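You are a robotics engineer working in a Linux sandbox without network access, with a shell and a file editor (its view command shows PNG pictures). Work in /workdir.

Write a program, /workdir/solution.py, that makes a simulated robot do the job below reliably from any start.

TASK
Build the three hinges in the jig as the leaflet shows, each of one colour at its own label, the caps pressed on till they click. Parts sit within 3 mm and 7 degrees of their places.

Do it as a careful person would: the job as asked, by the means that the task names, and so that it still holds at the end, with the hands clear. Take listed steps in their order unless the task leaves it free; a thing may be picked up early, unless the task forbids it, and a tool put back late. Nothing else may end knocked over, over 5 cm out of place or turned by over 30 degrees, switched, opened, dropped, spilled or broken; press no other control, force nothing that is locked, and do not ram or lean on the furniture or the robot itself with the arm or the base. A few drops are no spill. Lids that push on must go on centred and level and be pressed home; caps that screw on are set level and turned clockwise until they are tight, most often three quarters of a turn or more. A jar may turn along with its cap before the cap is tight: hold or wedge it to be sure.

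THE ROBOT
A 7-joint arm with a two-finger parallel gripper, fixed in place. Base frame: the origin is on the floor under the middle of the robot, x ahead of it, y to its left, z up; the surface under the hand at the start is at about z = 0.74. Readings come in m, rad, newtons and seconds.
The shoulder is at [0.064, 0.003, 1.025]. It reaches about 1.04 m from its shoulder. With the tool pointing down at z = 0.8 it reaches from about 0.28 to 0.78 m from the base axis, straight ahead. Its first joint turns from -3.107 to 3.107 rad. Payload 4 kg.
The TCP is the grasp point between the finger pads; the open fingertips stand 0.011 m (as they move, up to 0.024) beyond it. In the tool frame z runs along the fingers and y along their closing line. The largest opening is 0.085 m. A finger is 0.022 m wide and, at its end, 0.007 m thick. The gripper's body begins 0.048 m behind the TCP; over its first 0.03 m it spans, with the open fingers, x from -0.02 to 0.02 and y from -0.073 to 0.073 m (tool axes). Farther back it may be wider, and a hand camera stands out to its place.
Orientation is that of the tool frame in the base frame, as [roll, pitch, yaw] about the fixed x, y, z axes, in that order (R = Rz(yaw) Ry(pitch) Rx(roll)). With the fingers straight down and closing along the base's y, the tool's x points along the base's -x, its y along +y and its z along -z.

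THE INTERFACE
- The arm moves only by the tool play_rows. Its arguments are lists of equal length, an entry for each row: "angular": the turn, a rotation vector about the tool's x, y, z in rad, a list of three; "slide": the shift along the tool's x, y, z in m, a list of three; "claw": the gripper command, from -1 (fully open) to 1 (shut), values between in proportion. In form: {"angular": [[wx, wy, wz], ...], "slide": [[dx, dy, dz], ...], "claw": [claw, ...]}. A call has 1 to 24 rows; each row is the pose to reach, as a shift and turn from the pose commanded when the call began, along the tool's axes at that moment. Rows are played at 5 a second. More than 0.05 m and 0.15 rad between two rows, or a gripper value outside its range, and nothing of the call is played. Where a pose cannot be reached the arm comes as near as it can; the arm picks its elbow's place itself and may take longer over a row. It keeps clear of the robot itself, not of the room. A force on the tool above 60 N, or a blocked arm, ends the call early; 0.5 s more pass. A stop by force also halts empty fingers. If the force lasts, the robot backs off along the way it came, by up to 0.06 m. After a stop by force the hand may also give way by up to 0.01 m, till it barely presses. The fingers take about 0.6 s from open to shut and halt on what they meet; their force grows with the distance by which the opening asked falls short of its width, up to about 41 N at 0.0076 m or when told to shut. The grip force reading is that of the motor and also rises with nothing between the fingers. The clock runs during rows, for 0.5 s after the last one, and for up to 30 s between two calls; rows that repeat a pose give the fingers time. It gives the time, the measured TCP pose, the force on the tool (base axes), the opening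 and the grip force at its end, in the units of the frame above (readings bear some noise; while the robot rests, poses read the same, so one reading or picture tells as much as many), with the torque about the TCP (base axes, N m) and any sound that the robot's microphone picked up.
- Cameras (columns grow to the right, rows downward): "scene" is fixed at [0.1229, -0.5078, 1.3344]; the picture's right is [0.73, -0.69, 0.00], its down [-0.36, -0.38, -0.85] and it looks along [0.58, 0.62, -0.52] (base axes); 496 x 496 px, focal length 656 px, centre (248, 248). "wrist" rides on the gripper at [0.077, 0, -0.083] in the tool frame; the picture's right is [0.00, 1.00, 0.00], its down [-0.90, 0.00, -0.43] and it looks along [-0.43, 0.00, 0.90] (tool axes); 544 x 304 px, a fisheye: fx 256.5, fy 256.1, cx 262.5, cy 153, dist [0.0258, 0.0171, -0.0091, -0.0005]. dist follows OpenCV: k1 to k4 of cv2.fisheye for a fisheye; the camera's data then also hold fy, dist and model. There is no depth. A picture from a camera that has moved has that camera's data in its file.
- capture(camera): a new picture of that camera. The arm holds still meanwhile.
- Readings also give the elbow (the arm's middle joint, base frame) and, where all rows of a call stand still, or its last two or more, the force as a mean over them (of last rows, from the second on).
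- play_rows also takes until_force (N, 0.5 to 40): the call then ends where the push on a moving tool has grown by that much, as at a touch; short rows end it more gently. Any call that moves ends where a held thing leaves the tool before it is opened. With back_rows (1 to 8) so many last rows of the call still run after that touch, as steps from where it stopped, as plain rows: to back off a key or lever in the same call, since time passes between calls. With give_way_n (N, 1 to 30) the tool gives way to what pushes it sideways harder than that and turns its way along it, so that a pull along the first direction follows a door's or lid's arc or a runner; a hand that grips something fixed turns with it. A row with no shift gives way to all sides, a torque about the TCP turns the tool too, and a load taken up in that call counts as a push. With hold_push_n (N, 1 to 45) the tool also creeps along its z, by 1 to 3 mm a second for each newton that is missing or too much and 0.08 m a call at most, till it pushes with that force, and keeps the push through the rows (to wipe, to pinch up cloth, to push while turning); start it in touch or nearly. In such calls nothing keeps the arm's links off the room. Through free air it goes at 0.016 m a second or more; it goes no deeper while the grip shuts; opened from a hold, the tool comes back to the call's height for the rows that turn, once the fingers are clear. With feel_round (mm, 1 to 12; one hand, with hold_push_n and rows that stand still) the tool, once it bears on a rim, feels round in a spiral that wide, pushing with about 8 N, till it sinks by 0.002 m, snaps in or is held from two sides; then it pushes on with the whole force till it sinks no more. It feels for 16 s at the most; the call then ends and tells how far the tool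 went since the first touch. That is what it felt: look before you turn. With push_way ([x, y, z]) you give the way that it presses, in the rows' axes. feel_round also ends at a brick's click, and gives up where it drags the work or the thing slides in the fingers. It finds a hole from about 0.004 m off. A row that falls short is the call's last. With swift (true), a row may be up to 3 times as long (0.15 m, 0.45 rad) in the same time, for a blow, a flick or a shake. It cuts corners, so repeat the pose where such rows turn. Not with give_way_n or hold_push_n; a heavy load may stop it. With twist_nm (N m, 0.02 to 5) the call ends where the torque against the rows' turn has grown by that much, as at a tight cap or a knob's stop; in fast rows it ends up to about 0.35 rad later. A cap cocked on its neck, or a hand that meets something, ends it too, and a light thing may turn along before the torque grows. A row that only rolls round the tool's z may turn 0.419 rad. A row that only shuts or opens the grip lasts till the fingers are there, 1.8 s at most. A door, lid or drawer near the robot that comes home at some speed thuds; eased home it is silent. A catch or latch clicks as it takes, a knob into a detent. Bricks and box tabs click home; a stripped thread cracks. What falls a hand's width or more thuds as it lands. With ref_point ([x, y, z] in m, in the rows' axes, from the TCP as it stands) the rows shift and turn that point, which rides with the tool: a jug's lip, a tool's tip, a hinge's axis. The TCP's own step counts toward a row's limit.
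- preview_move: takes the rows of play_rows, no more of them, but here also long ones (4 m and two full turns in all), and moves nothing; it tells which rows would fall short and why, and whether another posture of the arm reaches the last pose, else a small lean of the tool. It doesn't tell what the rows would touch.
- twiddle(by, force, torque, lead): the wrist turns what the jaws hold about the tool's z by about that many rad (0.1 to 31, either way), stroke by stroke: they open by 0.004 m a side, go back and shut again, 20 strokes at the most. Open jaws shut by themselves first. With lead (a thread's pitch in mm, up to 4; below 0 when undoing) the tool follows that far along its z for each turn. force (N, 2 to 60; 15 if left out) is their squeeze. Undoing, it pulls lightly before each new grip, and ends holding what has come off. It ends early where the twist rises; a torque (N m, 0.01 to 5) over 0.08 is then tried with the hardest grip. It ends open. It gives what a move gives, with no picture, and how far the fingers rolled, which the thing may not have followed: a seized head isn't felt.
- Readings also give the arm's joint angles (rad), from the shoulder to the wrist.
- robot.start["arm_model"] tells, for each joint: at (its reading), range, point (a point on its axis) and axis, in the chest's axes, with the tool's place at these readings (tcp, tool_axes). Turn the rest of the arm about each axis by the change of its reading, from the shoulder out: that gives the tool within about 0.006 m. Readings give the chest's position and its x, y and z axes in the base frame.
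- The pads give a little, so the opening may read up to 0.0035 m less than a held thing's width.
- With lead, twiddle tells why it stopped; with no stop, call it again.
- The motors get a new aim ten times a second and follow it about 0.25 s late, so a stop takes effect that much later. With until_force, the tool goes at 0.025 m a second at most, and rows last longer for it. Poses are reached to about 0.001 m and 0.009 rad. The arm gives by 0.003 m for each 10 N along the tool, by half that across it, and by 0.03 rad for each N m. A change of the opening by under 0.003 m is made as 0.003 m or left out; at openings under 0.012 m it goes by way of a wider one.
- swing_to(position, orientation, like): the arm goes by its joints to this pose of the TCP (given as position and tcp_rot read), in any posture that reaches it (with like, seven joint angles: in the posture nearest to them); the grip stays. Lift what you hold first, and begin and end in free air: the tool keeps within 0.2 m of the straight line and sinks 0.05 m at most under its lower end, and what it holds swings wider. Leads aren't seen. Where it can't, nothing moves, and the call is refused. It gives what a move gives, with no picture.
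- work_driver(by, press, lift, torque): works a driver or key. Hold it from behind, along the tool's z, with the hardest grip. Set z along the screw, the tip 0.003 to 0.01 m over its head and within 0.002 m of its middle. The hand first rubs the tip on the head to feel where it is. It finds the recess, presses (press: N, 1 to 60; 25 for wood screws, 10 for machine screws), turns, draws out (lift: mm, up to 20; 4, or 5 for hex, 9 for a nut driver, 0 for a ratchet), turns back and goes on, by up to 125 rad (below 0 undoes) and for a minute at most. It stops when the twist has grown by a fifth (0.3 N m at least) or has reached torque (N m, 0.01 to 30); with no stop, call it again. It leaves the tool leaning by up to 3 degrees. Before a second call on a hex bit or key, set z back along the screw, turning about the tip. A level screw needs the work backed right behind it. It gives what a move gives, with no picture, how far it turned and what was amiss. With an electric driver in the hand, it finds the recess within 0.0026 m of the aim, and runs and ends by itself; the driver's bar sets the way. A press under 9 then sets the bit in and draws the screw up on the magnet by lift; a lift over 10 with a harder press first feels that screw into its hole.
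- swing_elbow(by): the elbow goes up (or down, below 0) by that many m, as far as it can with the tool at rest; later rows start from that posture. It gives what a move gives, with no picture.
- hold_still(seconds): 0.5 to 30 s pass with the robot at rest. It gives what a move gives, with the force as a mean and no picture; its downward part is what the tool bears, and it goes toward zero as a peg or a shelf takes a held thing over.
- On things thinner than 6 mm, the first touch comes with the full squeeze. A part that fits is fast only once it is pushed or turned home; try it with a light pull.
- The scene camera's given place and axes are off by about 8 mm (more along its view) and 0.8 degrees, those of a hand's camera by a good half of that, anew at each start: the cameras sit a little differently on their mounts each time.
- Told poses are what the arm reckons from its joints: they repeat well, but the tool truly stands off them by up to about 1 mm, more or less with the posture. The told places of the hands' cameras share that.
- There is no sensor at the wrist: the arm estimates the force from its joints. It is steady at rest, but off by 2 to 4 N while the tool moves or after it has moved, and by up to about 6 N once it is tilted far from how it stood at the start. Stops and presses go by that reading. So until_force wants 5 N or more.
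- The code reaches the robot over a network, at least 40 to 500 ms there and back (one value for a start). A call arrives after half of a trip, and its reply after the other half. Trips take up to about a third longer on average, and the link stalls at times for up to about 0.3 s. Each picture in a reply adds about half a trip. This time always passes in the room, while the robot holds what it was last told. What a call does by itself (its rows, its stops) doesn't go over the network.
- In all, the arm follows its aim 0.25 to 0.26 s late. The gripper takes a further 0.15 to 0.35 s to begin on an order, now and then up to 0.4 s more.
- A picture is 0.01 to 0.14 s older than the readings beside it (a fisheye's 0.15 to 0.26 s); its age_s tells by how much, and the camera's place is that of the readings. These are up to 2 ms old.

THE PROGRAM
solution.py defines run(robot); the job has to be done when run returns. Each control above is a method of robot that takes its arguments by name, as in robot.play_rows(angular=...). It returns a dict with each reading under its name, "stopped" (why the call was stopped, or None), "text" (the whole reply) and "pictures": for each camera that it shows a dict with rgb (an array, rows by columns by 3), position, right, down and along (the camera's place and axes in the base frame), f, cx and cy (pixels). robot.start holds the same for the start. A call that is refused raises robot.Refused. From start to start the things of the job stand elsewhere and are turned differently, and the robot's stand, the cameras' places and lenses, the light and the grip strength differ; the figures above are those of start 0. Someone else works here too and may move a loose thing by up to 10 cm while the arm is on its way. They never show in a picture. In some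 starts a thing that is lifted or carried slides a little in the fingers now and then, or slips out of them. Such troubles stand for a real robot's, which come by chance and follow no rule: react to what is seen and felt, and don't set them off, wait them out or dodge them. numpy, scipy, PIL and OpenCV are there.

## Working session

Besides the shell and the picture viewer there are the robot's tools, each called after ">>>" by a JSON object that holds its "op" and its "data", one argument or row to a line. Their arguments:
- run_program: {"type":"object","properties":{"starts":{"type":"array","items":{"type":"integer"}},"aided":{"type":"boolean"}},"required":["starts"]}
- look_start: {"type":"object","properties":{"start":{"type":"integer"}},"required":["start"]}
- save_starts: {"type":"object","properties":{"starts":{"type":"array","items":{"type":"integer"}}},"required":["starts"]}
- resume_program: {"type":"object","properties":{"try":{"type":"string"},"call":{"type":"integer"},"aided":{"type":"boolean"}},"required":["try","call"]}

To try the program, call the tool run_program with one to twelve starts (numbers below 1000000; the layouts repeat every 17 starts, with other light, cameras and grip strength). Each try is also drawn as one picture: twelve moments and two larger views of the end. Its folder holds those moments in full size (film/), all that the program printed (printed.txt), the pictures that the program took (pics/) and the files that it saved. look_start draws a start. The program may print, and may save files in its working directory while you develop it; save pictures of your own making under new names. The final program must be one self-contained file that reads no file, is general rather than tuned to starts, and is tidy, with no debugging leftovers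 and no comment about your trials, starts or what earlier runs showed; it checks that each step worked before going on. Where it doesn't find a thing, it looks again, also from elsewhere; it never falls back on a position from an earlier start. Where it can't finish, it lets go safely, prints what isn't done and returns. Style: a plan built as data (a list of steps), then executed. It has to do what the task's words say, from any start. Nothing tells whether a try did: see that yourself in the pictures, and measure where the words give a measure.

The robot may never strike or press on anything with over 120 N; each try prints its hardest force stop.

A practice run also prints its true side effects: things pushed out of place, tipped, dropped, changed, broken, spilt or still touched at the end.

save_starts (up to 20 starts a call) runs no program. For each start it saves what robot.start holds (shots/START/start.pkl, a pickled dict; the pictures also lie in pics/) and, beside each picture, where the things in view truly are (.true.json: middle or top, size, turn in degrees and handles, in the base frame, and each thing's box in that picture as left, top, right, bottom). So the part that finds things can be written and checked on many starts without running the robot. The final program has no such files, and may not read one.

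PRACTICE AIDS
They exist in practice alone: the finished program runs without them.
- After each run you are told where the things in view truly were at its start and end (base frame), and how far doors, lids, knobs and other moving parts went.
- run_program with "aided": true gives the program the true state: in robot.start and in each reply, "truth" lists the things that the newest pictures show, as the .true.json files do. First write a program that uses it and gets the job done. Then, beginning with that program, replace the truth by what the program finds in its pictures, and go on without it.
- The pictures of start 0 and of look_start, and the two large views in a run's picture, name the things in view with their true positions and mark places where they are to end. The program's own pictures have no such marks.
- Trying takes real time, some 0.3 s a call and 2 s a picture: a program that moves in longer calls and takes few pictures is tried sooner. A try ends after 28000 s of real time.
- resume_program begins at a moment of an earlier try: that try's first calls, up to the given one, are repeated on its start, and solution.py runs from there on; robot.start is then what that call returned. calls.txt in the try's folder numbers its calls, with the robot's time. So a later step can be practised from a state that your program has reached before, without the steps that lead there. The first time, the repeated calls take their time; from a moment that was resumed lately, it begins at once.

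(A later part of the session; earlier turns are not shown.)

```bash
cd /workdir && cat src/a_geometry.py src/c_arm.py
```

```text
"""Builds three hinges in their jig, in the order of the leaflet.

The parts are found by fitting edge models to pictures of the wrist camera.
Lengths are in millimetres and angles in radians; a pose is a 4 x 4 matrix, in
the base frame unless it is said otherwise.
"""
import contextlib
import copy
import functools
import itertools
import math
from collections import namedtuple

import cv2
import numpy as np
from numpy.linalg import inv, norm
from scipy import ndimage
from scipy.spatial import KDTree
from scipy.spatial.transform import Rotation

PI = math.pi
UP = np.array([0.0, 0.0, 1.0])


class Trouble(Exception):
    """An action did not work; the step may be tried again."""


# ---------------------------------------------------------------- poses

def pose(rotation=np.eye(3), place=(0, 0, 0)):
    matrix = np.eye(4)
    matrix[:3, :3] = rotation
    matrix[:3, 3] = place
    return matrix


def shift(x=0.0, y=0.0, z=0.0):
    return pose(place=(x, y, z))


def turn(axis, angle):
    i, j = {'x': (1, 2), 'y': (2, 0), 'z': (0, 1)}[axis]
    matrix = np.eye(4)
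    matrix[i, i] = matrix[j, j] = math.cos(angle)
    matrix[j, i], matrix[i, j] = math.sin(angle), -math.sin(angle)
    return matrix


def twist(step):
    """The pose of a shift and a rotation vector."""
    return pose(Rotation.from_rotvec(step[3:]).as_matrix(), step[:3])


def untwist(matrix):
    return np.r_[matrix[:3, 3], Rotation.from_matrix(matrix[:3, :3]).as_rotvec()]


def moved(matrix, points):
    return np.asarray(points, float) @ matrix[:3, :3].T + matrix[:3, 3]


def unit(vectors):
    return vectors / (norm(vectors, axis=-1, keepdims=True) + 1e-12)


def angle_between(a, b):
    return math.acos(np.clip(unit(a) @ unit(b), -1, 1))


def bearing(vector):
    return math.atan2(vector[1], vector[0])


def spread(low, high, spacing):
    return np.linspace(low, high, max(2, math.ceil((high - low) / spacing) + 1))


def lattice(xs, ys, zs):
    return np.stack(np.meshgrid(xs, ys, zs, indexing='ij'), -1).reshape(-1, 3).astype(float)


# ---------------------------------------------------------------- shapes
# An edge is an array with a row (point, direction) for each sample of it.

def line(start, end, spacing=1.5):
    start, end = np.array(start, float), np.array(end, float)
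    count = max(1, round(norm(end - start) / spacing))
    points = start + np.outer((np.arange(count) + 0.5) / count, end - start)
    return np.c_[points, np.tile(unit(end - start), (count, 1))]


def ring(radius, frame=np.eye(4), spacing=1.5):
    angles = np.linspace(0, 2 * PI, round(2 * PI * radius / spacing), endpoint=False)
    cos, sin, zero = np.cos(angles), np.sin(angles), 0 * angles
    return carried(frame, np.c_[radius * cos, radius * sin, zero, -sin, cos, zero])


def outline(xs, ys, z, spacing):
    corners = [(xs[i], ys[j], z) for i, j in ((0, 0), (1, 0), (1, 1), (0, 1))]
    return np.vstack([line(corners[i - 1], corners[i], spacing) for i in range(4)])


def carried(frame, edge):
    return np.c_[moved(frame, edge[:, :3]), edge[:, 3:] @ frame[:3, :3].T]


def slab_span(starts, ways, low, high):
    """Where rays enter and leave the space between two parallel planes."""
    ways = np.where(abs(ways) < 1e-9, 1e-9, ways)
    a, b = (low - starts) / ways, (high - starts) / ways
    return np.minimum(a, b), np.maximum(a, b)


def round_span(starts, ways, radius):
    """Where rays enter and leave a circle or a ball about the origin."""
    a, b = (ways ** 2).sum(1) + 1e-12, (starts * ways).sum(1)
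    root = np.sqrt(np.maximum(b * b - a * ((starts ** 2).sum(1) - radius ** 2), 0))
    return (-b - root) / a, (-b + root) / a


class Box:
    def __init__(self, xs, ys, zs):
        self.low, self.high = np.sort(np.array([xs, ys, zs], float)).T

    def distance(self, points):
        excess = np.maximum(self.low - points, points - self.high)
        return norm(np.maximum(excess, 0), axis=1) + np.minimum(excess.max(1), 0)

    def span(self, starts, ways, swell):
        enter, leave = slab_span(starts, ways, self.low - swell, self.high + swell)
        return enter.max(1), leave.min(1)

    def corners(self):
        return lattice(*zip(self.low, self.high))

    def edges(self, eye, spacing):
        pairs = itertools.combinations(self.corners(), 2)
        return np.vstack([line(a, b, spacing) for a, b in pairs if (a != b).sum() == 1])

    def skin(self, spacing):
        points = lattice(*[spread(a, b, spacing) for a, b in zip(self.low, self.high)])
        return points[self.distance(points) > -0.01]


class Rod:
    """A cylinder along the z axis of its frame."""

    def __init__(self, radius, low, high, frame=np.eye(4)):
        self.radius, self.low, self.high = radius, low, high
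        self.frame, self.inverse = frame, inv(frame)

    def distance(self, points):
        x, y, z = moved(self.inverse, points).T
        return np.maximum(np.hypot(x, y) - self.radius, np.maximum(self.low - z, z - self.high))

    def span(self, starts, ways, swell):
        starts, ways = moved(self.inverse, starts), ways @ self.frame[:3, :3]
        side = round_span(starts[:, :2], ways[:, :2], self.radius + swell)
        ends = slab_span(starts[:, 2], ways[:, 2], self.low - swell, self.high + swell)
        return np.maximum(side[0], ends[0]), np.minimum(side[1], ends[1])

    def edges(self, eye, spacing):
        eye = moved(self.inverse, eye)
        edges = [ring(self.radius, shift(z=z), spacing) for z in (self.low, self.high)]
        if norm(eye[:2]) > self.radius:
            for sign in (-1, 1):
                angle = bearing(eye) + sign * math.acos(self.radius / norm(eye[:2]))
                x, y = self.radius * math.cos(angle), self.radius * math.sin(angle)
                edges.append(line((x, y, self.low), (x, y, self.high), spacing))
        return carried(self.frame, np.vstack(edges))

    def skin(self, spacing):
        rings = [ring(self.radius, shift(z=z), spacing) for z in spread(self.low, self.high, spacing)]
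        return moved(self.frame, np.vstack(rings)[:, :3])


class Ball:
    def __init__(self, radius, height):
        self.radius, self.centre = radius, height * UP

    def distance(self, points):
        return norm(points - self.centre, axis=1) - self.radius

    def span(self, starts, ways, swell):
        return round_span(starts - self.centre, ways, self.radius + swell)

    def edges(self, eye, spacing):
        sight = eye - self.centre
        facing = turn('z', bearing(sight)) @ turn('y', angle_between(sight, UP))
        lift = self.radius ** 2 / norm(sight)
        frame = shift(*self.centre) @ facing @ shift(z=lift)
        return ring(math.sqrt(self.radius ** 2 - lift ** 2), frame, spacing)

    def skin(self, spacing):
        return self.centre + self.radius * unit(Box(*[(-1, 1)] * 3).skin(spacing / self.radius))


class Shape:
    """Solids, and marks on their faces such as the mouths of holes."""

    def __init__(self, solids, marks=(), spacing=1.5):
        self.solids, self.marks, self.spacing = list(solids), list(marks), spacing
        self.skin = np.vstack([solid.skin(2.5 * spacing) for solid in solids])
        low, high = self.skin.min(0), self.skin.max(0)
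        self.bounds, self.middle = Box(*zip(low, high)), (low + high) / 2
        self.radius = norm(high - low) / 2

    def __add__(self, other):
        return Shape(self.solids + other.solids, self.marks + other.marks)

    def distance(self, points):
        return np.min([solid.distance(points) for solid in self.solids], 0)

    def hides(self, points, eye, swell=-0.06):
        """Which of the points the shape hides from the eye."""
        ways = unit(eye - points)
        hidden = np.zeros(len(points), bool)
        for solid in self.solids:
            enter, leave = solid.span(points, ways, swell)
            hidden |= leave > np.maximum(enter, 0) + 0.2
        return hidden

    def edges(self, eye):
        """The edges that the eye can see."""
        edges = list(self.marks)
        for solid in self.solids:
            edge = solid.edges(eye, self.spacing)
            for other in self.solids:
                if other is not solid:
                    edge = edge[other.distance(edge[:, :3]) > 0.03]
            edges.append(edge)
        edges = np.vstack(edges)
        return edges[~self.hides(edges[:, :3], eye)]


def leaf_marks(half, holes):
    """Screw holes, countersunk on one face, and the seams of plate and knuckle."""
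    marks = [line((8.55, y, 0), (8.55, y, LEAF_HEIGHT)) for y in (-half, half)]
    for (x, z), (y, radius) in itertools.product(holes, ((half, 2.2), (-half, 4.0))):
        marks.append(ring(radius, shift(x, y, z) @ turn('x', PI / 2)))
    return marks


def jig_marks():
    """The keyhole pockets and their labels."""
    marks = []
    for pocket in POCKETS:
        keyhole = np.vstack([ring(9.25, shift(z=POCKET_DEPTH), 2.5), outline((0, 46), (-2.65, 2.65), POCKET_DEPTH, 2.5)])
        in_slot = (keyhole[:, 0] > 0) & (abs(keyhole[:, 1]) < 2.6) & (keyhole[:, 0] < 10)
        keyhole = keyhole[~in_slot & (norm(keyhole[:, :2], axis=1) > 9.2)]
        label = outline((-23.3, 47), (-33, -14.7), POCKET_DEPTH, 4)
        marks += [carried(pocket, keyhole), carried(pocket, label)]
    return marks


# A part's frame has its origin in the middle of the lower end, z along the
# hinge's axis and x along a leaf's plate.
KNUCKLE, LEAF_HEIGHT, BORE = 8.8, 36.0, 4.1
TABLE_HEIGHT, BOARD_THICKNESS, JIG_HEIGHT, POCKET_DEPTH = 740.0, 10.0, 22.0, 12.0
POCKETS = [shift(x, 6, JIG_HEIGHT - POCKET_DEPTH) for x in (-105, -5, 95)]
SHAPES = {
    'square leaf': Shape(
        [Rod(KNUCKLE, 0, LEAF_HEIGHT), Box((0, 44.8), (-2.25, 2.25), (0, LEAF_HEIGHT))],
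        [ring(BORE, shift(z=LEAF_HEIGHT))] + leaf_marks(2.25, [(20, 18), (34, 9), (34, 27)])),
    'round leaf': Shape(
        [Rod(KNUCKLE, 0, LEAF_HEIGHT), Box((0, 21.7), (-2.1, 2.1), (0, LEAF_HEIGHT)),
         Rod(18, -2.1, 2.1, shift(21.7, 0, 18) @ turn('x', PI / 2))],
        [ring(BORE), ring(BORE, shift(z=LEAF_HEIGHT))] + leaf_marks(2.1, [(29, 18)])),
    'pin': Shape([Rod(3.9, 1, 52), Rod(2.9, 0, 53)]),
    'washer': Shape([Rod(KNUCKLE, 0, 5)], [ring(4.45), ring(4.45, shift(z=5))]),
    'cap': Shape([Rod(4, 0, 6.7), Rod(8.75, 6.7, 14.3), Ball(8.75, 14.3)]),
    'pin holder': Shape([Rod(8.5, -1, 15)], [ring(4.3, shift(z=15))]),
    'washer holder': Shape([Rod(6, -9, 0), Rod(3.2, 0, 7)]),
    'cap holder': Shape([Rod(8.5, -1, 6.6)], [ring(4.3, shift(z=6.6))]),
    'jig': Shape([Box((-150, 150), (-30, 30), (0, JIG_HEIGHT))], jig_marks(), 3),
    'leaflet': Shape([Box((-201, 201), (0, 4), (0, 295))], spacing=5),
}
IN_HOLDER = {kind: SHAPES[kind] + SHAPES[kind + ' holder'] for kind in ('pin', 'washer', 'cap')}

# The ways in which parts rest: the pose on a floor at z = 0, the height of the
# outline that shows from above, and in how many directions it is looked for.
Rest = namedtuple('Rest', 'kind pose level turns holder')
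ON_ITS_SIDE = turn('x', PI / 2)
RESTS = [
    Rest('square leaf', shift(), 36, 48, False),
    Rest('round leaf', shift(), 36, 48, False),
    Rest('square leaf', shift(z=KNUCKLE) @ turn('y', 0.147) @ ON_ITS_SIDE, 7, 48, False),
    Rest('round leaf', shift(z=KNUCKLE) @ turn('y', 0.169) @ ON_ITS_SIDE, 7, 48, False),
    Rest('pin', shift(z=1), 16, 1, True),
    Rest('pin', shift(z=3.9) @ ON_ITS_SIDE, 4, 48, False),
    Rest('washer', shift(z=9), 14, 1, True),
    Rest('washer', shift(), 5, 1, False),
    Rest('cap', shift(z=1), 15, 1, True),
    Rest('cap', shift(z=8.75) @ ON_ITS_SIDE, 8, 24, False),
    Rest('cap holder', shift(z=1), 8, 1, False),
]


# ---------------------------------------------------------------- the arm

WIDEST = 85.0
TOUCH = 9.0     # newtons at which a guarded move ends
CAMERA = shift(77, 0, -83.3) @ turn('z', PI / 2) @ turn('x', -0.4446)
HAND_BODY = [
    Box((-20, 20), (-73, 73), (-78, -48)),      # knuckles of the fingers
    Box((-38, 38), (-42, 42), (-140, -78)),     # motor
    Box((38, 96), (-18, 18), (-120, -78)),      # camera
    Box((-60, -38), (-25, 25), (-140, -90)),    # socket
    Box((38, 82), (-46, 46), (-175, -135)),     # vision module
    Box((-46, 46), (-46, 46), (-355, -140)),    # wrist
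]
LOWEST_JOINTS = np.array([-2.9, -0.6, -1, 0.36, -2.2, 0.3, -2.8])
HIGHEST_JOINTS = np.array([2.9, 2.0, 1, 2.4, 2.2, 1.95, 2.8])


def fingertip(opening):
    """How far the fingertips stand beyond the TCP."""
    return math.sqrt(57.5 ** 2 - (opening / 2 - 5.7) ** 2) - 33


def fingers(opening):
    """The two pads and then the links behind them, in the tool's frame."""
    tip, inner = fingertip(opening), opening / 2
    sections = ((11, 7.5, tip - 37.5, tip), (13.5, 17, tip - 40, tip - 21), (19.5, 31, -48, tip - 37))
    return [Box((-half, half), (side * inner, side * min(inner + thickness, 73)), (back, front))
            for half, thickness, back, front in sections for side in (-1, 1)]


def pointing(heading, pitch):
    """Fingers down, the camera towards the heading, then pitched that way too."""
    return turn('z', heading) @ turn('y', -pitch) @ turn('x', PI)


class Arm:
    """Moves the tool, and knows what it reaches with the elbow up."""

    def __init__(self, robot):
        self.robot, self.claw = robot, -1.0
        model = robot.start['arm_model']
        chest = pose(np.array(robot.start['chest axes']).T, 1e3 * np.array(robot.start['chest position']))
        joints = moved(chest, 1e3 * np.array(model['point'] + [model['tcp']]))
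        self.shoulder = np.r_[joints[0, :2], joints[1, 2]]
        self.links = [norm(joints[i + 2] - joints[i]) for i in (1, 3, 5)]
        self.note(robot.start, np.eye(4))

    def note(self, reply, aim):
        """Keeps the readings, and the commanded pose as far as they bear it out."""
        self.reply = reply
        self.at = pose(Rotation.from_euler('xyz', reply['tcp_rot']).as_matrix(), 1e3 * np.array(reply['position']))
        self.opening = 1e3 * reply['gripper_width']
        self.force = np.array(reply.get('mean force', reply['force']), float)
        error = untwist(inv(aim) @ self.at)
        self.aim = pose((aim if norm(error[3:]) < 0.016 else self.at)[:3, :3],
                        (aim if norm(error[:3]) < 1.8 else self.at)[:3, 3])

    def joints(self, tool, slack=0.0):
        """The joint angles for a pose of the tool, or None if it is out of reach."""
        upper, fore, hand = self.links
        wrist = tool[:3, 3] - hand * tool[:3, 2] - self.shoulder
        cosine = (wrist @ wrist - upper ** 2 - fore ** 2) / (2 * upper * fore)
        elbow = math.acos(min(max(cosine, -1), 1))
        lean = angle_between(wrist, UP) - math.atan2(fore * math.sin(elbow), upper + fore * math.cos(elbow))
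        rest = (turn('z', bearing(wrist)) @ turn('y', lean + elbow)).T @ tool
        angles = np.array([bearing(wrist), lean, 0, elbow, -bearing(rest[:3, 2]),
                           angle_between(rest[:3, 2], UP), math.atan2(rest[2, 1], rest[2, 0])])
        inside = (angles > LOWEST_JOINTS - slack) & (angles < HIGHEST_JOINTS + slack)
        return angles if inside.all() else None

    def tool_at(self, q):
        upper, fore, hand = [shift(z=length) for length in self.links]
        return (shift(*self.shoulder) @ turn('z', q[0]) @ turn('y', q[1]) @ upper @ turn('z', -q[2])
                @ turn('y', q[3]) @ fore @ turn('z', -q[4]) @ turn('y', q[5]) @ hand @ turn('z', PI - q[6]))

    def strain(self, tool):
        """A cost that grows as the joints near their limits."""
        angles = self.joints(tool)
        if angles is None:
            return math.inf
        room = np.minimum(angles - LOWEST_JOINTS, HIGHEST_JOINTS - angles)
        return (np.maximum(1 - room / 0.35, 0) ** 2).sum() + 0.15 * angles[4] ** 2 + 0.02 * angles[6] ** 2

    def play(self, poses, **options):
        """Plays the poses as rows, and tells whether the tool went all the way."""
        for first in range(0, len(poses), 24):
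            batch = poses[first:first + 24]
            steps = np.array([untwist(inv(self.aim) @ row) for row in batch])
            reply = self.robot.play_rows(slide=(steps[:, :3] / 1e3).tolist(), angular=steps[:, 3:].tolist(),
                                         claw=[self.claw] * len(batch), **options)
            self.note(reply, batch[-1])
            if self.reply['stopped'] or 'out of reach' in self.reply['text']:
                return False
        return True

    def follow(self, path, stride, **options):
        """Plays rows along a path, which is a function from 0..1 to poses."""
        marks = np.linspace(0, 1, 41)
        poses = [path(t) for t in marks]
        steps = np.array([untwist(inv(a) @ b) for a, b in zip(poses, poses[1:])])
        sizes = np.maximum(norm(steps[:, :3], axis=1) / stride, norm(steps[:, 3:], axis=1) / 0.115)
        rows = np.r_[0, np.cumsum(sizes + 1e-9)]
        stops = np.interp(np.linspace(0, rows[-1], math.ceil(rows[-1]) + 1)[1:], rows, marks)
        return self.play([path(t) for t in stops] + [poses[-1]], **options)

    def slide(self, goal, stride=20.0, **options):
        """Goes to the goal in a straight line."""
        start = self.aim
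        way = untwist(inv(start) @ goal)
        return self.follow(lambda t: start @ twist(t * way), stride, **options)

    def steer(self, goal, tip, heights):
        """Comes down over the goal by stages, and keeps the tip, a point of the tool, in line by the readings."""
        if not self.slide(shift(z=heights[0]) @ goal @ inv(self.at) @ self.aim, 10):
            return False
        for height in heights[1:]:
            error = moved(goal, tip) + height * UP - moved(self.at, tip)
            if not self.slide(shift(*error) @ self.aim, 5, until_force=TOUCH):
                return False
        return True

    def rise(self, height):
        return self.slide(shift(z=height) @ self.aim, 10)

    def rest(self):
        return self.play([self.aim] * 2)

    def feel_way_in(self):
        """Lets what the hand holds feel round on a rim till it sinks in, then takes the load off."""
        self.play([self.aim] * 5, hold_push_n=9, feel_round=4, push_way=(-self.aim[2, :3]).tolist())
        self.slide(shift(z=-6) @ self.aim, 3, until_force=5)

    def press_till_click(self):
        """Pushes down harder and harder, holding the hand in line as the arm bends, and eases off again."""
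        start, unloaded, sent = self.at, self.force[2], np.eye(4)
        clicked = False
        while not clicked and self.force[2] - unloaded < 45 and norm(sent[:3, 3]) < 70:
            error = untwist(inv(self.at) @ shift(z=self.at[2, 3] - start[2, 3]) @ start)
            step = twist(0.6 * error - np.r_[2.5 * self.at[2, :3], 0, 0, 0])
            went = self.play([self.aim @ step] * 2)
            clicked, sent = 'snap' in self.reply['text'], sent @ step
            if not went:
                return clicked
        self.slide(self.aim @ inv(sent), 5)
        return clicked

    def swing(self, goal):
        """Goes to the goal by the joints, which also brings the elbow up."""
        reply = self.robot.swing_to(position=(goal[:3, 3] / 1e3).tolist(), like=self.joints(goal, 1).tolist(),
                                    orientation=Rotation.from_matrix(goal[:3, :3]).as_euler('xyz').tolist())
        self.note(reply, goal)

    def lift_elbow(self):
        """The arm lets its elbow wander, which costs it reach."""
        if abs(self.reply['joint angles'][2]) > 0.5:
            self.note(self.robot.swing_elbow(by=0.4), self.aim)

    def grip(self, opening):
        self.claw = float(np.clip(1 - 2 * opening / WIDEST, -1, 1))
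        self.play([self.aim] * 5)
```

```bash
cd /workdir && cat src/d_vision.py src/e_bench.py
```

```text
# ---------------------------------------------------------------- pictures

FAINT = 4.0     # grey levels per pixel of an edge that is only just told from grain


def sample(image, pixels, mode=cv2.INTER_LINEAR):
    """The image's values at an array of (column, row) places."""
    places = pixels.astype(np.float32).reshape(len(pixels), -1, 2)
    return cv2.remap(image, places, None, mode).reshape(*pixels.shape[:-1], -1)


def edge_field(image):
    """The direction across the edges, doubled, with a length near 1 on clear ones."""
    across, down = (cv2.Sobel(image, cv2.CV_32F, *order, scale=1 / 8) for order in ((1, 0), (0, 1)))
    aa, dd, ad = (across ** 2).sum(2), (down ** 2).sum(2), (across * down).sum(2)
    around = 0.5 * (aa + dd + cv2.GaussianBlur(aa + dd, (0, 0), 1.5))
    return np.dstack([aa - dd, 2 * ad]) / (around + FAINT ** 2)[..., None]


def doubled(normals):
    x, y = normals.T
    return np.c_[x * x - y * y, 2 * x * y]


class Thing:
    """Something on the bench. A part in its holder is seen together with it."""

    def __init__(self, kind, where, holder=False, shape=None):
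        self.kind, self.pose, self.holder, self.own_shape = kind, where, holder, shape or SHAPES[kind]
        self.paint, self.hinge, self.placed = None, None, False

    @property
    def shape(self):
        return IN_HOLDER[self.kind] if self.holder else self.own_shape

    @property
    def middle(self):
        return moved(self.pose, self.shape.middle)

    def bare_holder(self):
        return Thing(self.kind + ' holder', self.pose)

    def points(self):
        return moved(self.pose, self.shape.skin)

    def distance(self, points):
        return self.shape.distance(moved(inv(self.pose), points))

    def hides(self, points, eye, swell=-0.06):
        inverse = inv(self.pose)
        return self.shape.hides(moved(inverse, points), moved(inverse, eye), swell)


class View:
    """A picture, with the places of the camera and the hand that go with it."""

    def __init__(self, picture, mount=np.eye(4), opening=None, doubt=1.0):
        self.picture, self.doubt = picture, doubt
        self.image = cv2.GaussianBlur(picture['rgb'].astype(np.float32), (0, 0), 0.6)
        self.field = edge_field(self.image)
        axes = np.array([picture[name] for name in ('right', 'down', 'along')]).T
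        told = pose(Rotation.from_matrix(axes).as_matrix(), 1e3 * np.array(picture['position']))
        self.tool, self.camera = told @ inv(CAMERA), told @ mount
        self.hand = opening is not None and Thing('hand', self.tool, shape=Shape(fingers(opening), spacing=20))

    @property
    def eye(self):
        return self.camera[:3, 3]

    def pixels(self, points):
        lens = self.picture
        x, y, z = ((points - self.eye) @ self.camera[:3, :3]).T
        off_axis = np.hypot(x, y) + 1e-9
        angle = np.minimum(np.arctan2(off_axis, z), 1.3)
        spread_out = angle * np.polyval([*lens['dist'][::-1], 1], angle ** 2) if 'dist' in lens else np.tan(angle)
        scale = spread_out / off_axis
        return np.c_[lens['cx'] + lens['f'] * scale * x, lens['cy'] + lens.get('fy', lens['f']) * scale * y]

    def sees(self, points):
        pixels = self.pixels(points)
        seen = ((pixels > 4) & (pixels < np.array(self.image.shape[1::-1]) - 5)).all(1)
        if self.hand:
            seen &= unit(points - self.eye) @ self.camera[:3, 2] > 0.6
            seen[seen] = ~self.hand.hides(points[seen], self.eye, self.doubt)
        return seen

    def trace(self, thing, scenery):
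        """The thing's visible edges: points, pixels, normals, and pixels across per mm of shift."""
        edges = carried(thing.pose, thing.shape.edges(moved(inv(thing.pose), self.eye)))
        edges = edges[self.sees(edges[:, :3])]
        sight = unit(thing.middle - self.eye)
        for other in scenery:
            aside = norm(np.cross(other.middle - self.eye, sight))
            if other is not thing and aside < other.shape.radius + thing.shape.radius:
                edges = edges[~other.hides(edges[:, :3], self.eye)]
        points = edges[:, :3]
        pixels = self.pixels(points)
        slopes = np.stack([self.pixels(points + 0.1 * axis) - pixels for axis in np.eye(3)], -1) / 0.1
        along = np.einsum('nij,nj->ni', slopes, edges[:, 3:])
        normals = unit(along)[:, ::-1] * (-1, 1)
        clear = norm(along, axis=1) > 0.25 * norm(slopes, axis=(1, 2))
        return points[clear], pixels[clear], normals[clear], np.einsum('ni,nij->nj', normals, slopes)[clear]

    def nearest_edges(self, pixels, normals, span):
        """How far along each normal the likeliest edge lies, and how clear it is (0..1)."""
        steps = np.arange(-span - 1, span + 1.01, 0.5)
        places = pixels[:, None] + normals[:, None] * steps[:, None]
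        sideways = normals[:, None, ::-1] * (-1, 1)
        profile = sum(sample(self.image, places + k * sideways, cv2.INTER_CUBIC) for k in (-0.8, 0, 0.8)) / 3
        slope = norm(profile[:, 2:] - profile[:, :-2], axis=2)
        before, here, after, steps = slope[:, :-2], slope[:, 1:-1], slope[:, 2:], steps[2:-2]
        appeal = ((here > before) & (here >= after)) * np.sqrt(here) * np.exp(-(steps / span) ** 2)
        best = np.arange(len(pixels)), appeal.argmax(1)
        before, here, after, found = before[best], here[best], after[best], appeal[best] > 0
        offsets = steps[best[1]] + found * 0.25 * (before - after) / np.minimum(before - 2 * here + after, -1e-6)
        return offsets, found * here ** 2 / (here ** 2 + (1.5 * FAINT) ** 2)

    def agreement(self, pixels, normals):
        """How well the picture shows edges with these normals at these pixels (-1..1)."""
        return np.clip((sample(self.field, pixels) * doubled(normals)).sum(-1), -1, 1)


# ---------------------------------------------------------------- fitting
# How far a fit may go: shifts along, then turns about, the axes of a frame.

RESTING = (6, 6, 0.01, 1e-4, 1e-4, 0.2)
LEVEL = (6, 6, 6, 1e-4, 1e-4, 0.2)
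FREE = (6, 6, 6, 0.3, 0.3, 0.3)
MOUNT_PLAY = (5, 5, 5, 0.01, 0.01, 0.01)
Evidence = namedtuple('Evidence', 'share weight')


def levers(points, slopes, frame):
    """Pixels across the edges for each shift and turn of the points in a frame."""
    return np.c_[slopes @ frame[:3, :3], np.cross(points - frame[:3, 3], slopes) @ frame[:3, :3]]


def fit(things, views, scenery, freedom, spans=(3, 2, 1.5, 1.5), frame=None, calibrate=False):
    """Moves the things, and when calibrating the camera on its mount, till the edges match.

    Returns the change of the mount.
    """
    frames = [shift(*thing.middle) if frame is None else frame for thing in things]
    starts, cameras = [thing.pose for thing in things], [view.camera for view in views]
    stiffness = np.r_[np.tile(freedom, len(things)), MOUNT_PLAY if calibrate else [1e-9] * 6] ** -2.0
    state = np.zeros(len(stiffness))
    for span in spans:
        system, pull = np.diag(stiffness), -stiffness * state
        for (i, thing), view in itertools.product(enumerate(things), views):
            points, pixels, normals, slopes = view.trace(thing, scenery)
            if len(points) < 8:
                continue
            offsets, clearness = view.nearest_edges(pixels, normals, span)
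            weights = 3 * clearness / (1 + (offsets / (0.45 * span)) ** 2) ** 2
            weights[points[:, 2] < thing.points()[:, 2].min() + 1] *= 0.2    # shadows blur the foot
            rows = np.c_[levers(points, slopes, frames[i]), -levers(points, slopes, view.camera)]
            index = np.r_[6 * i:6 * i + 6, -6:0]
            system[np.ix_(index, index)] += rows.T @ (rows * weights[:, None])
            pull[index] += rows.T @ (weights * offsets)
        state += np.linalg.solve(system, pull)
        for i, thing in enumerate(things):
            thing.pose = frames[i] @ twist(state[6 * i:6 * i + 6]) @ inv(frames[i]) @ starts[i]
        for view, camera in zip(views, cameras):
            view.camera = camera @ twist(state[-6:])
    return twist(state[-6:])


def align(thing, views, scenery, ranges, frame=None):
    """Tries a grid of shifts and turns, one range for each of the six, and keeps the best."""
    frame = shift(*thing.middle) if frame is None else frame
    steps = [np.linspace(-size, size, 2 * math.ceil(size / grain) + 1)
             for size, grain in zip(ranges, [0.9] * 3 + [0.045] * 3)]
    trials = np.array(list(itertools.product(*steps)))
    scores = -0.04 * ((trials / np.maximum(ranges, 1e-9)) ** 2).sum(1)
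    for view in views:
        points, pixels, normals, slopes = view.trace(thing, scenery)
        if len(points) >= 8:
            across = trials @ levers(points, slopes, frame).T
            scores += view.agreement(pixels + normals * across[..., None], normals).mean(1)
    thing.pose = frame @ twist(trials[scores.argmax()]) @ inv(frame) @ thing.pose


def evidence(thing, views, scenery):
    """The share of the thing's edges that the pictures bear out, and its weight in mm of edge."""
    marks = []
    for view in views:
        points, pixels, normals, _ = view.trace(thing, scenery)
        if len(points) >= 8:
            offsets, clearness = view.nearest_edges(pixels, normals, 1.5)
            marks.append(view.agreement(pixels, normals) * (clearness > 0) * np.exp(-(offsets / 1.1) ** 2))
    if not marks:
        return Evidence(0.0, 0.0)
    share = np.concatenate(marks).mean()
    return Evidence(share, (share - 0.22) * thing.shape.spacing * np.mean([len(m) for m in marks]))


def best_views(point, views, count):
    """The nearest views that show the point."""
    return sorted((view for view in views if view.sees(point[None])[0]), key=lambda view: norm(view.eye - point))[:count]


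def paint(points, views, scenery=()):
    """The typical red, green and blue of the points."""
    colours = [np.zeros((1, 3))]
    for view in views:
        seen = points[view.sees(points)]
        for thing in scenery:
            seen = seen[~thing.hides(seen, view.eye)]
        if len(seen):
            colours.append(sample(view.image, view.pixels(seen)))
    return np.median(np.vstack(colours), 0) + 1


def colour_gap(a, b):
    """How unlike two colours are; the hue counts for more than the brightness."""
    ratio = np.log(a / b)
    return ratio.mean() ** 2 + (ratio[0] - ratio[2]) ** 2


def upper_side(thing):
    """Points on the thing as it is seen from above, away from its outline."""
    radius = thing.shape.radius
    xs = np.arange(-radius, radius, 1.0)
    starts = thing.middle + lattice(xs, xs, [100])
    local, down = moved(inv(thing.pose), starts), np.tile(-thing.pose[2, :3], (len(starts), 1))
    spans = [solid.span(local, down, 0) for solid in thing.own_shape.solids]
    depth = np.min([np.where(leave > enter, enter, np.inf) for enter, leave in spans], 0)
    inside = ndimage.binary_erosion(np.isfinite(depth).reshape(len(xs), -1), iterations=2).ravel()
    return starts[inside] - np.outer(depth[inside], UP)


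# ---------------------------------------------------------------- searching

class Chart:
    """The pictures redrawn from straight above, over a rectangle of the bench."""

    def __init__(self, views, frame, half_length, half_width, spacing=1.3):
        self.views, self.frame, self.spacing = views, pose(frame[:3, :3], frame[:3, 3] * (1, 1, 0)), spacing
        xs, ys = np.arange(-half_length, half_length, spacing), np.arange(-half_width, half_width, spacing)
        self.places = moved(self.frame, lattice(xs, ys, [0])).reshape(len(xs), len(ys), 3).swapaxes(0, 1)
        self.fields = {}

    def blend(self, height, transform=np.asarray):
        """A mean of the pictures at this height that favours those from above, and where there is one."""
        coarse = cv2.resize(self.places, None, fx=1 / 6, fy=1 / 6, interpolation=cv2.INTER_AREA) + height * UP
        points, total, weights = coarse.reshape(-1, 3), 0, 1e-9
        for view in self.views:
            weight = view.sees(points) * np.maximum(unit(view.eye - points)[:, 2], 0) ** 12
            if weight.any():
                pixels = view.pixels(self.places.reshape(-1, 3) + height * UP).reshape(*self.places.shape[:2], 2)
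                weight = cv2.resize(weight.reshape(coarse.shape[:2]), pixels.shape[1::-1])[..., None]
                total, weights = total + weight * transform(sample(view.image, pixels)), weights + weight
        return (total / weights).astype(np.float32), weights[..., 0] > 1e-7

    def largest(self, mask):
        """The places that make up the largest patch of the mask."""
        labels, _ = ndimage.label(ndimage.binary_closing(ndimage.binary_opening(mask, iterations=2), iterations=2))
        return self.places[(labels > 0) & (labels == np.bincount(labels[labels > 0], minlength=1).argmax())]

    def rectangle(self, height, test):
        """The pose, length and width of the largest patch whose colours pass the test."""
        colours, seen = self.blend(height)
        places = self.largest(seen & test(*colours.transpose(2, 0, 1)))
        if not len(places):
            return shift(), 0, 0
        (x, y), (length, width), degrees = cv2.minAreaRect(places[:, :2].astype(np.float32))
        yaw = math.radians(degrees) + (PI / 2 if length < width else 0)
        return shift(x, y, height) @ turn('z', yaw), max(length, width), min(length, width)

    def matches(self, shape, rest, floor, level, turns):
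        """Poses at which the shape's outline, level mm above the floor, shows, with their scores."""
        height = 4 * round((floor + level) / 4)
        if height not in self.fields:
            self.fields[height] = cv2.GaussianBlur(self.blend(height, edge_field)[0], (0, 0), 0.6)
        middle = moved(rest, shape.middle) * (1, 1, 0)
        rest = shift(*-middle) @ rest
        edges = carried(rest, shape.edges(moved(inv(rest), 280 * UP)))
        edges = edges[(abs(edges[:, 2] - level) < 5.5) & (abs(edges[:, 5]) < 0.6)]
        reach = math.ceil(norm(edges[:, :2], axis=1).max() / self.spacing) + 1
        field = cv2.copyMakeBorder(self.fields[height], *[reach] * 4, cv2.BORDER_CONSTANT)
        best, yaws = np.zeros((2, *self.places.shape[:2]))
        for yaw in np.linspace(0, 2 * PI, turns, endpoint=False):
            edge = carried(turn('z', yaw), edges)
            columns, rows = np.round(edge[:, :2] / self.spacing).astype(int).T + reach
            template = np.zeros((2 * reach + 1, 2 * reach + 1, 2), np.float32)
            np.add.at(template, (rows, columns), -doubled(unit(edge[:, 3:5])) / len(edge))
            score = cv2.matchTemplate(field, template, cv2.TM_CCORR)
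            yaws[score > best], best = yaw, np.maximum(score, best)
        peaks = (best == ndimage.maximum_filter(best, 11)) & (best > 0.2)
        return [(best[i, j], shift(*self.places[i, j] + floor * UP) @ pose(self.frame[:3, :3]) @ turn('z', yaws[i, j]) @ rest)
                for i, j in np.argwhere(peaks)]


# ---------------------------------------------------------------- the bench

HINGES = range(len(POCKETS))
LEAVES = ('square leaf', 'round leaf')
COLOURED = LEAVES + ('cap',)
# The share of its edges that has to show. Shiny caps mirror the board and show few.
LEAST_SHARE = {'square leaf': 0.33, 'round leaf': 0.33, 'pin': 0.33, 'washer': 0.4, 'cap': 0.2, 'cap holder': 0.5}
LEAFLET_LEAN = turn('x', -0.47)
CLUTTER_HEIGHT = 35.0


def is_blue(red, green, blue):
    return (blue > 1.5 * red + 5) & (blue > 1.25 * green)


def is_green(red, green, blue):
    return (green > 1.3 * red + 5) & (green > 1.1 * blue)


def is_upright(thing):
    return thing.pose[2, 2] > math.cos(0.05)


def overlap(a, b):
    apart = norm(a.middle - b.middle)
    return apart < a.shape.radius + b.shape.radius and (
        apart < 11 or (a.distance(b.points()) < -0.3).mean() + (b.distance(a.points()) < -0.3).mean() > 0.04)


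class Bench:
    """What is known of the things on the table."""

    def __init__(self):
        self.board = self.jig = self.leaflet = None
        self.parts, self.holders, self.labels, self.clutter = [], [], [], np.zeros((0, 3))
        self.misses = []    # places where a part was expected, but a close look showed none

    @property
    def slabs(self):
        return [slab for slab in (self.board, self.jig) if slab]

    @property
    def scenery(self):
        return self.slabs[1:] + self.holders + self.parts

    @property
    def floors(self):
        """The heights of the table, the board and the jig."""
        return self.board.pose[2, 3] + np.array([-BOARD_THICKNESS, 0, JIG_HEIGHT])

    def floor(self, points):
        """The height of the floor under each of the points."""
        over = [(abs(moved(inv(slab.pose), points)[:, :2]) < slab.shape.bounds.high[:2]).all(1) for slab in self.slabs]
        return self.floors[np.sum(over, 0)]

    def placed(self, kind, hinge):
        return next((part for part in self.parts if part.placed and (part.kind, part.hinge) == (kind, hinge)), None)

    def remove(self, part):
        """The part is taken away; its holder stays."""
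        self.parts.remove(part)
        if part.holder:
            self.holders.append(part.bare_holder())
        part.holder = False

    def add(self, part, where, host):
        part.pose, part.holder = where, host in self.holders
        self.parts.append(part)
        if part.holder:
            self.holders.remove(host)

    def forget(self, part):
        self.parts.remove(part)
        self.misses.append(part.middle)

    def chart(self, views, margin, spacing):
        return Chart(views, self.board.pose, *self.board.shape.bounds.high[:2] + margin, spacing)

    def find_board(self, chart):
        """The board's frame has x along it and y away from the robot."""
        height = self.jig.pose[2, 3] if self.jig else TABLE_HEIGHT + BOARD_THICKNESS
        where, length, width = chart.rectangle(height, is_blue)
        if width < 100:
            raise Trouble('the board is not in sight')
        if where[:2, 1] @ where[:2, 3] < 0:
            where = where @ turn('z', PI)
        slab = Box((-length / 2, length / 2), (-width / 2, width / 2), (-BOARD_THICKNESS, 0))
        self.board = Thing('board', where, shape=Shape([slab], spacing=20))
        # Till the leaflet is seen, the hand keeps away from the back of the board.
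        self.leaflet = Thing('leaflet', where @ shift(0, width / 2 + 15, -BOARD_THICKNESS) @ LEAFLET_LEAN)

    def spot_jig(self, views):
        """The rough pose of the jig, which may be the wrong way round."""
        where, length, _ = self.chart(views, 20, 2).rectangle(self.floors[2], is_green)
        if not 270 < length < 330:
            raise Trouble('the jig is not in sight')
        return where @ shift(z=-JIG_HEIGHT)

    def find_jig(self, rough, views):
        """Fits the jig and the camera's mount together, and returns the mount."""
        trials = []
        for yaw in (0, PI):
            jig, trial_views = Thing('jig', rough @ turn('z', yaw)), [copy.copy(view) for view in views]
            mount = fit([jig], trial_views, [], LEVEL, (14, 12, 10, 8, 7, 6, 5, 4, 3, 2, 2, 1.5, 1.5), calibrate=True)
            trials.append((evidence(jig, trial_views, []).share, jig, mount))
        share, jig, mount = max(trials, key=lambda trial: trial[0])
        if share < 0.58:
            raise Trouble('the jig does not show clearly')
        self.jig = jig
        return mount

    def read_labels(self, views):
        swatch = lattice(np.arange(-18, 0, 2), np.arange(-29, -18, 2), [POCKET_DEPTH])
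        swatches = [moved(self.jig.pose @ pocket, swatch) for pocket in POCKETS]
        self.labels = [paint(points, best_views(points[0], views, 4)) for points in swatches]

    def find_surroundings(self, views):
        """Finds the leaflet, and marks whatever else stands on the table as clutter."""
        chart = self.chart(views, 150, 3)
        colours, seen = chart.blend(self.floors[0])
        local = moved(inv(self.board.pose), chart.places)
        beside, behind = (local[..., :2] - self.board.shape.bounds.high[:2]).transpose(2, 0, 1)
        outside = (abs(local[..., :2]) - self.board.shape.bounds.high[:2]).max(2)
        off_board = seen & (outside > 8)
        tint = np.log((colours + 1) / (np.median(colours[off_board & (outside < 50)], 0) + 1))
        bright = off_board & (tint[..., 0] > 0.27)
        odd = ndimage.binary_opening(bright | off_board & (np.ptp(tint, axis=2) > 0.3), iterations=2)
        self.clutter = chart.places[::3, ::3][odd[::3, ::3]] + self.floors[0] * UP

        sheet = chart.largest(bright & (behind > 0) & (behind < 110) & (outside == behind))
        if len(sheet):
            x, y, _ = moved(inv(self.board.pose), sheet).T
            left, right = sheet[(y + 0.12 * x).argmin()], sheet[(y - 0.12 * x).argmin()]
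            foot = shift(*(left + right) / 2 + self.floors[0] * UP) @ turn('z', bearing(right - left))
            leaflet = Thing('leaflet', foot @ LEAFLET_LEAN)
            fit([leaflet], views, [], (6, 6, 0.01, 0.03, 1e-4, 0.05), (6, 4, 3, 2, 1.5), foot)
            if norm(right - left) > 300 and angle_between(foot[:3, 0], self.board.pose[:3, 0]) < 0.15:
                self.leaflet = leaflet

    def judge(self, thing, views):
        """The evidence for a thing, less what an empty holder or a long straight edge would explain."""
        found = evidence(thing, views, self.scenery)
        if thing.holder:
            bare = evidence(thing.bare_holder(), views, [other for other in self.scenery if other is not thing])
            if bare.share > 0.6 and bare.weight > found.weight:
                return Evidence(0.0, 0.0)
        if thing.kind == 'pin' and abs(thing.pose[2, 2]) < 0.5:
            beyond = [Thing('pin', thing.pose @ shift(z=z)) for z in (-50, 50)]
            echo = max(0, *[evidence(other, views, self.scenery).share for other in beyond])
            return Evidence(found.share - echo, found.weight * (1 - echo / max(found.share, 0.1)))
        return found

    def lacks(self, kind):
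        return sum(thing.kind == kind for thing in self.parts + self.holders) < len(HINGES)

    def is_vacant(self, thing):
        x, y, _ = moved(inv(self.leaflet.pose), thing.middle)
        on_leaflet = abs(x) < self.leaflet.shape.bounds.high[0] and y > -8
        return not on_leaflet and not any(overlap(thing, other) for other in self.holders + self.parts)

    def guesses(self, chart, rest, floors):
        """Things in this way of resting, at the likeliest places of the chart."""
        for floor in floors:
            shape = Thing(rest.kind, rest.pose, rest.holder).shape
            matches = sorted(chart.matches(shape, rest.pose, floor, rest.level, rest.turns), key=lambda m: -m[0])
            things = (Thing(rest.kind, where, rest.holder) for score, where in matches if score > 0.35)
            yield from itertools.islice((thing for thing in things if self.is_vacant(thing)
                                         and (self.floor(thing.points()) == floor).mean() > 0.3), 14)

    def match_labels(self, kind):
        """Gives the loose parts of a kind the hinges whose labels they match, if they all match one."""
        loose = [part for part in self.parts if part.kind == kind and not part.placed]
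        free = set(HINGES) - {part.hinge for part in self.parts if part.kind == kind and part.placed}
        gaps = {hinges: [colour_gap(part.paint, self.labels[hinge]) for part, hinge in zip(loose, hinges)]
                for hinges in itertools.permutations(free, len(loose))}
        best = min(gaps, key=lambda hinges: sum(gaps[hinges]))
        if max(gaps[best]) > 1.0:
            return False
        for part, hinge in zip(loose, best):
            part.hinge = hinge
        return True

    def accept(self, things, views):
        """Takes the best attested things as found, as long as their kind is lacking."""
        verdicts = []
        for thing in things:
            share, weight = self.judge(thing, best_views(thing.middle, views, 4))
            if share > LEAST_SHARE[thing.kind]:
                verdicts.append((weight - 20 * sum(norm(thing.middle - place) < 15 for place in self.misses), thing))
        for _, thing in sorted(verdicts, key=lambda verdict: -verdict[0]):
            if self.lacks(thing.kind) and self.is_vacant(thing):
                thing.paint = paint(upper_side(thing), best_views(thing.middle, views, 4))
                group = self.holders if thing.kind.endswith('holder') else self.parts
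                group.append(thing)
                if is_blue(*thing.paint) or is_green(*thing.paint) or (
                        thing.kind in COLOURED and not self.match_labels(thing.kind)):
                    group.pop()

    def find_parts(self, views, margin):
        """Keeps the parts that still show in their places, and searches for the others."""
        loose = [part for part in self.parts if not part.placed]
        self.parts = [part for part in self.parts if part.placed]
        self.accept(loose, views)

        chart, guesses = self.chart(views, margin, 1.3), []
        for rest in RESTS:
            if self.lacks(rest.kind):
                guesses += self.guesses(chart, rest, self.floors[1:2] if rest.holder else self.floors)
        for thing in guesses:
            fit([thing], best_views(thing.middle, views, 4), self.scenery, RESTING)
        self.accept(guesses, views)

        # A leaf may lean on an edge or on another part.
        top = shift(12, 0, LEAF_HEIGHT)
        leaning = [Thing(thing.kind, thing.pose @ top @ turn('y', lean) @ inv(top))
                   for thing in guesses if thing.kind in LEAVES and self.lacks(thing.kind) and self.is_vacant(thing)
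                   for lean in ((-0.28, 0, 0.28) if is_upright(thing) else (0,))]
        for thing in leaning:
            fit([thing], best_views(thing.middle, views, 4), self.scenery, FREE, (7, 6, 5, 4, 4, 3, 3, 2, 1.5))
        self.accept(leaning, views)
```

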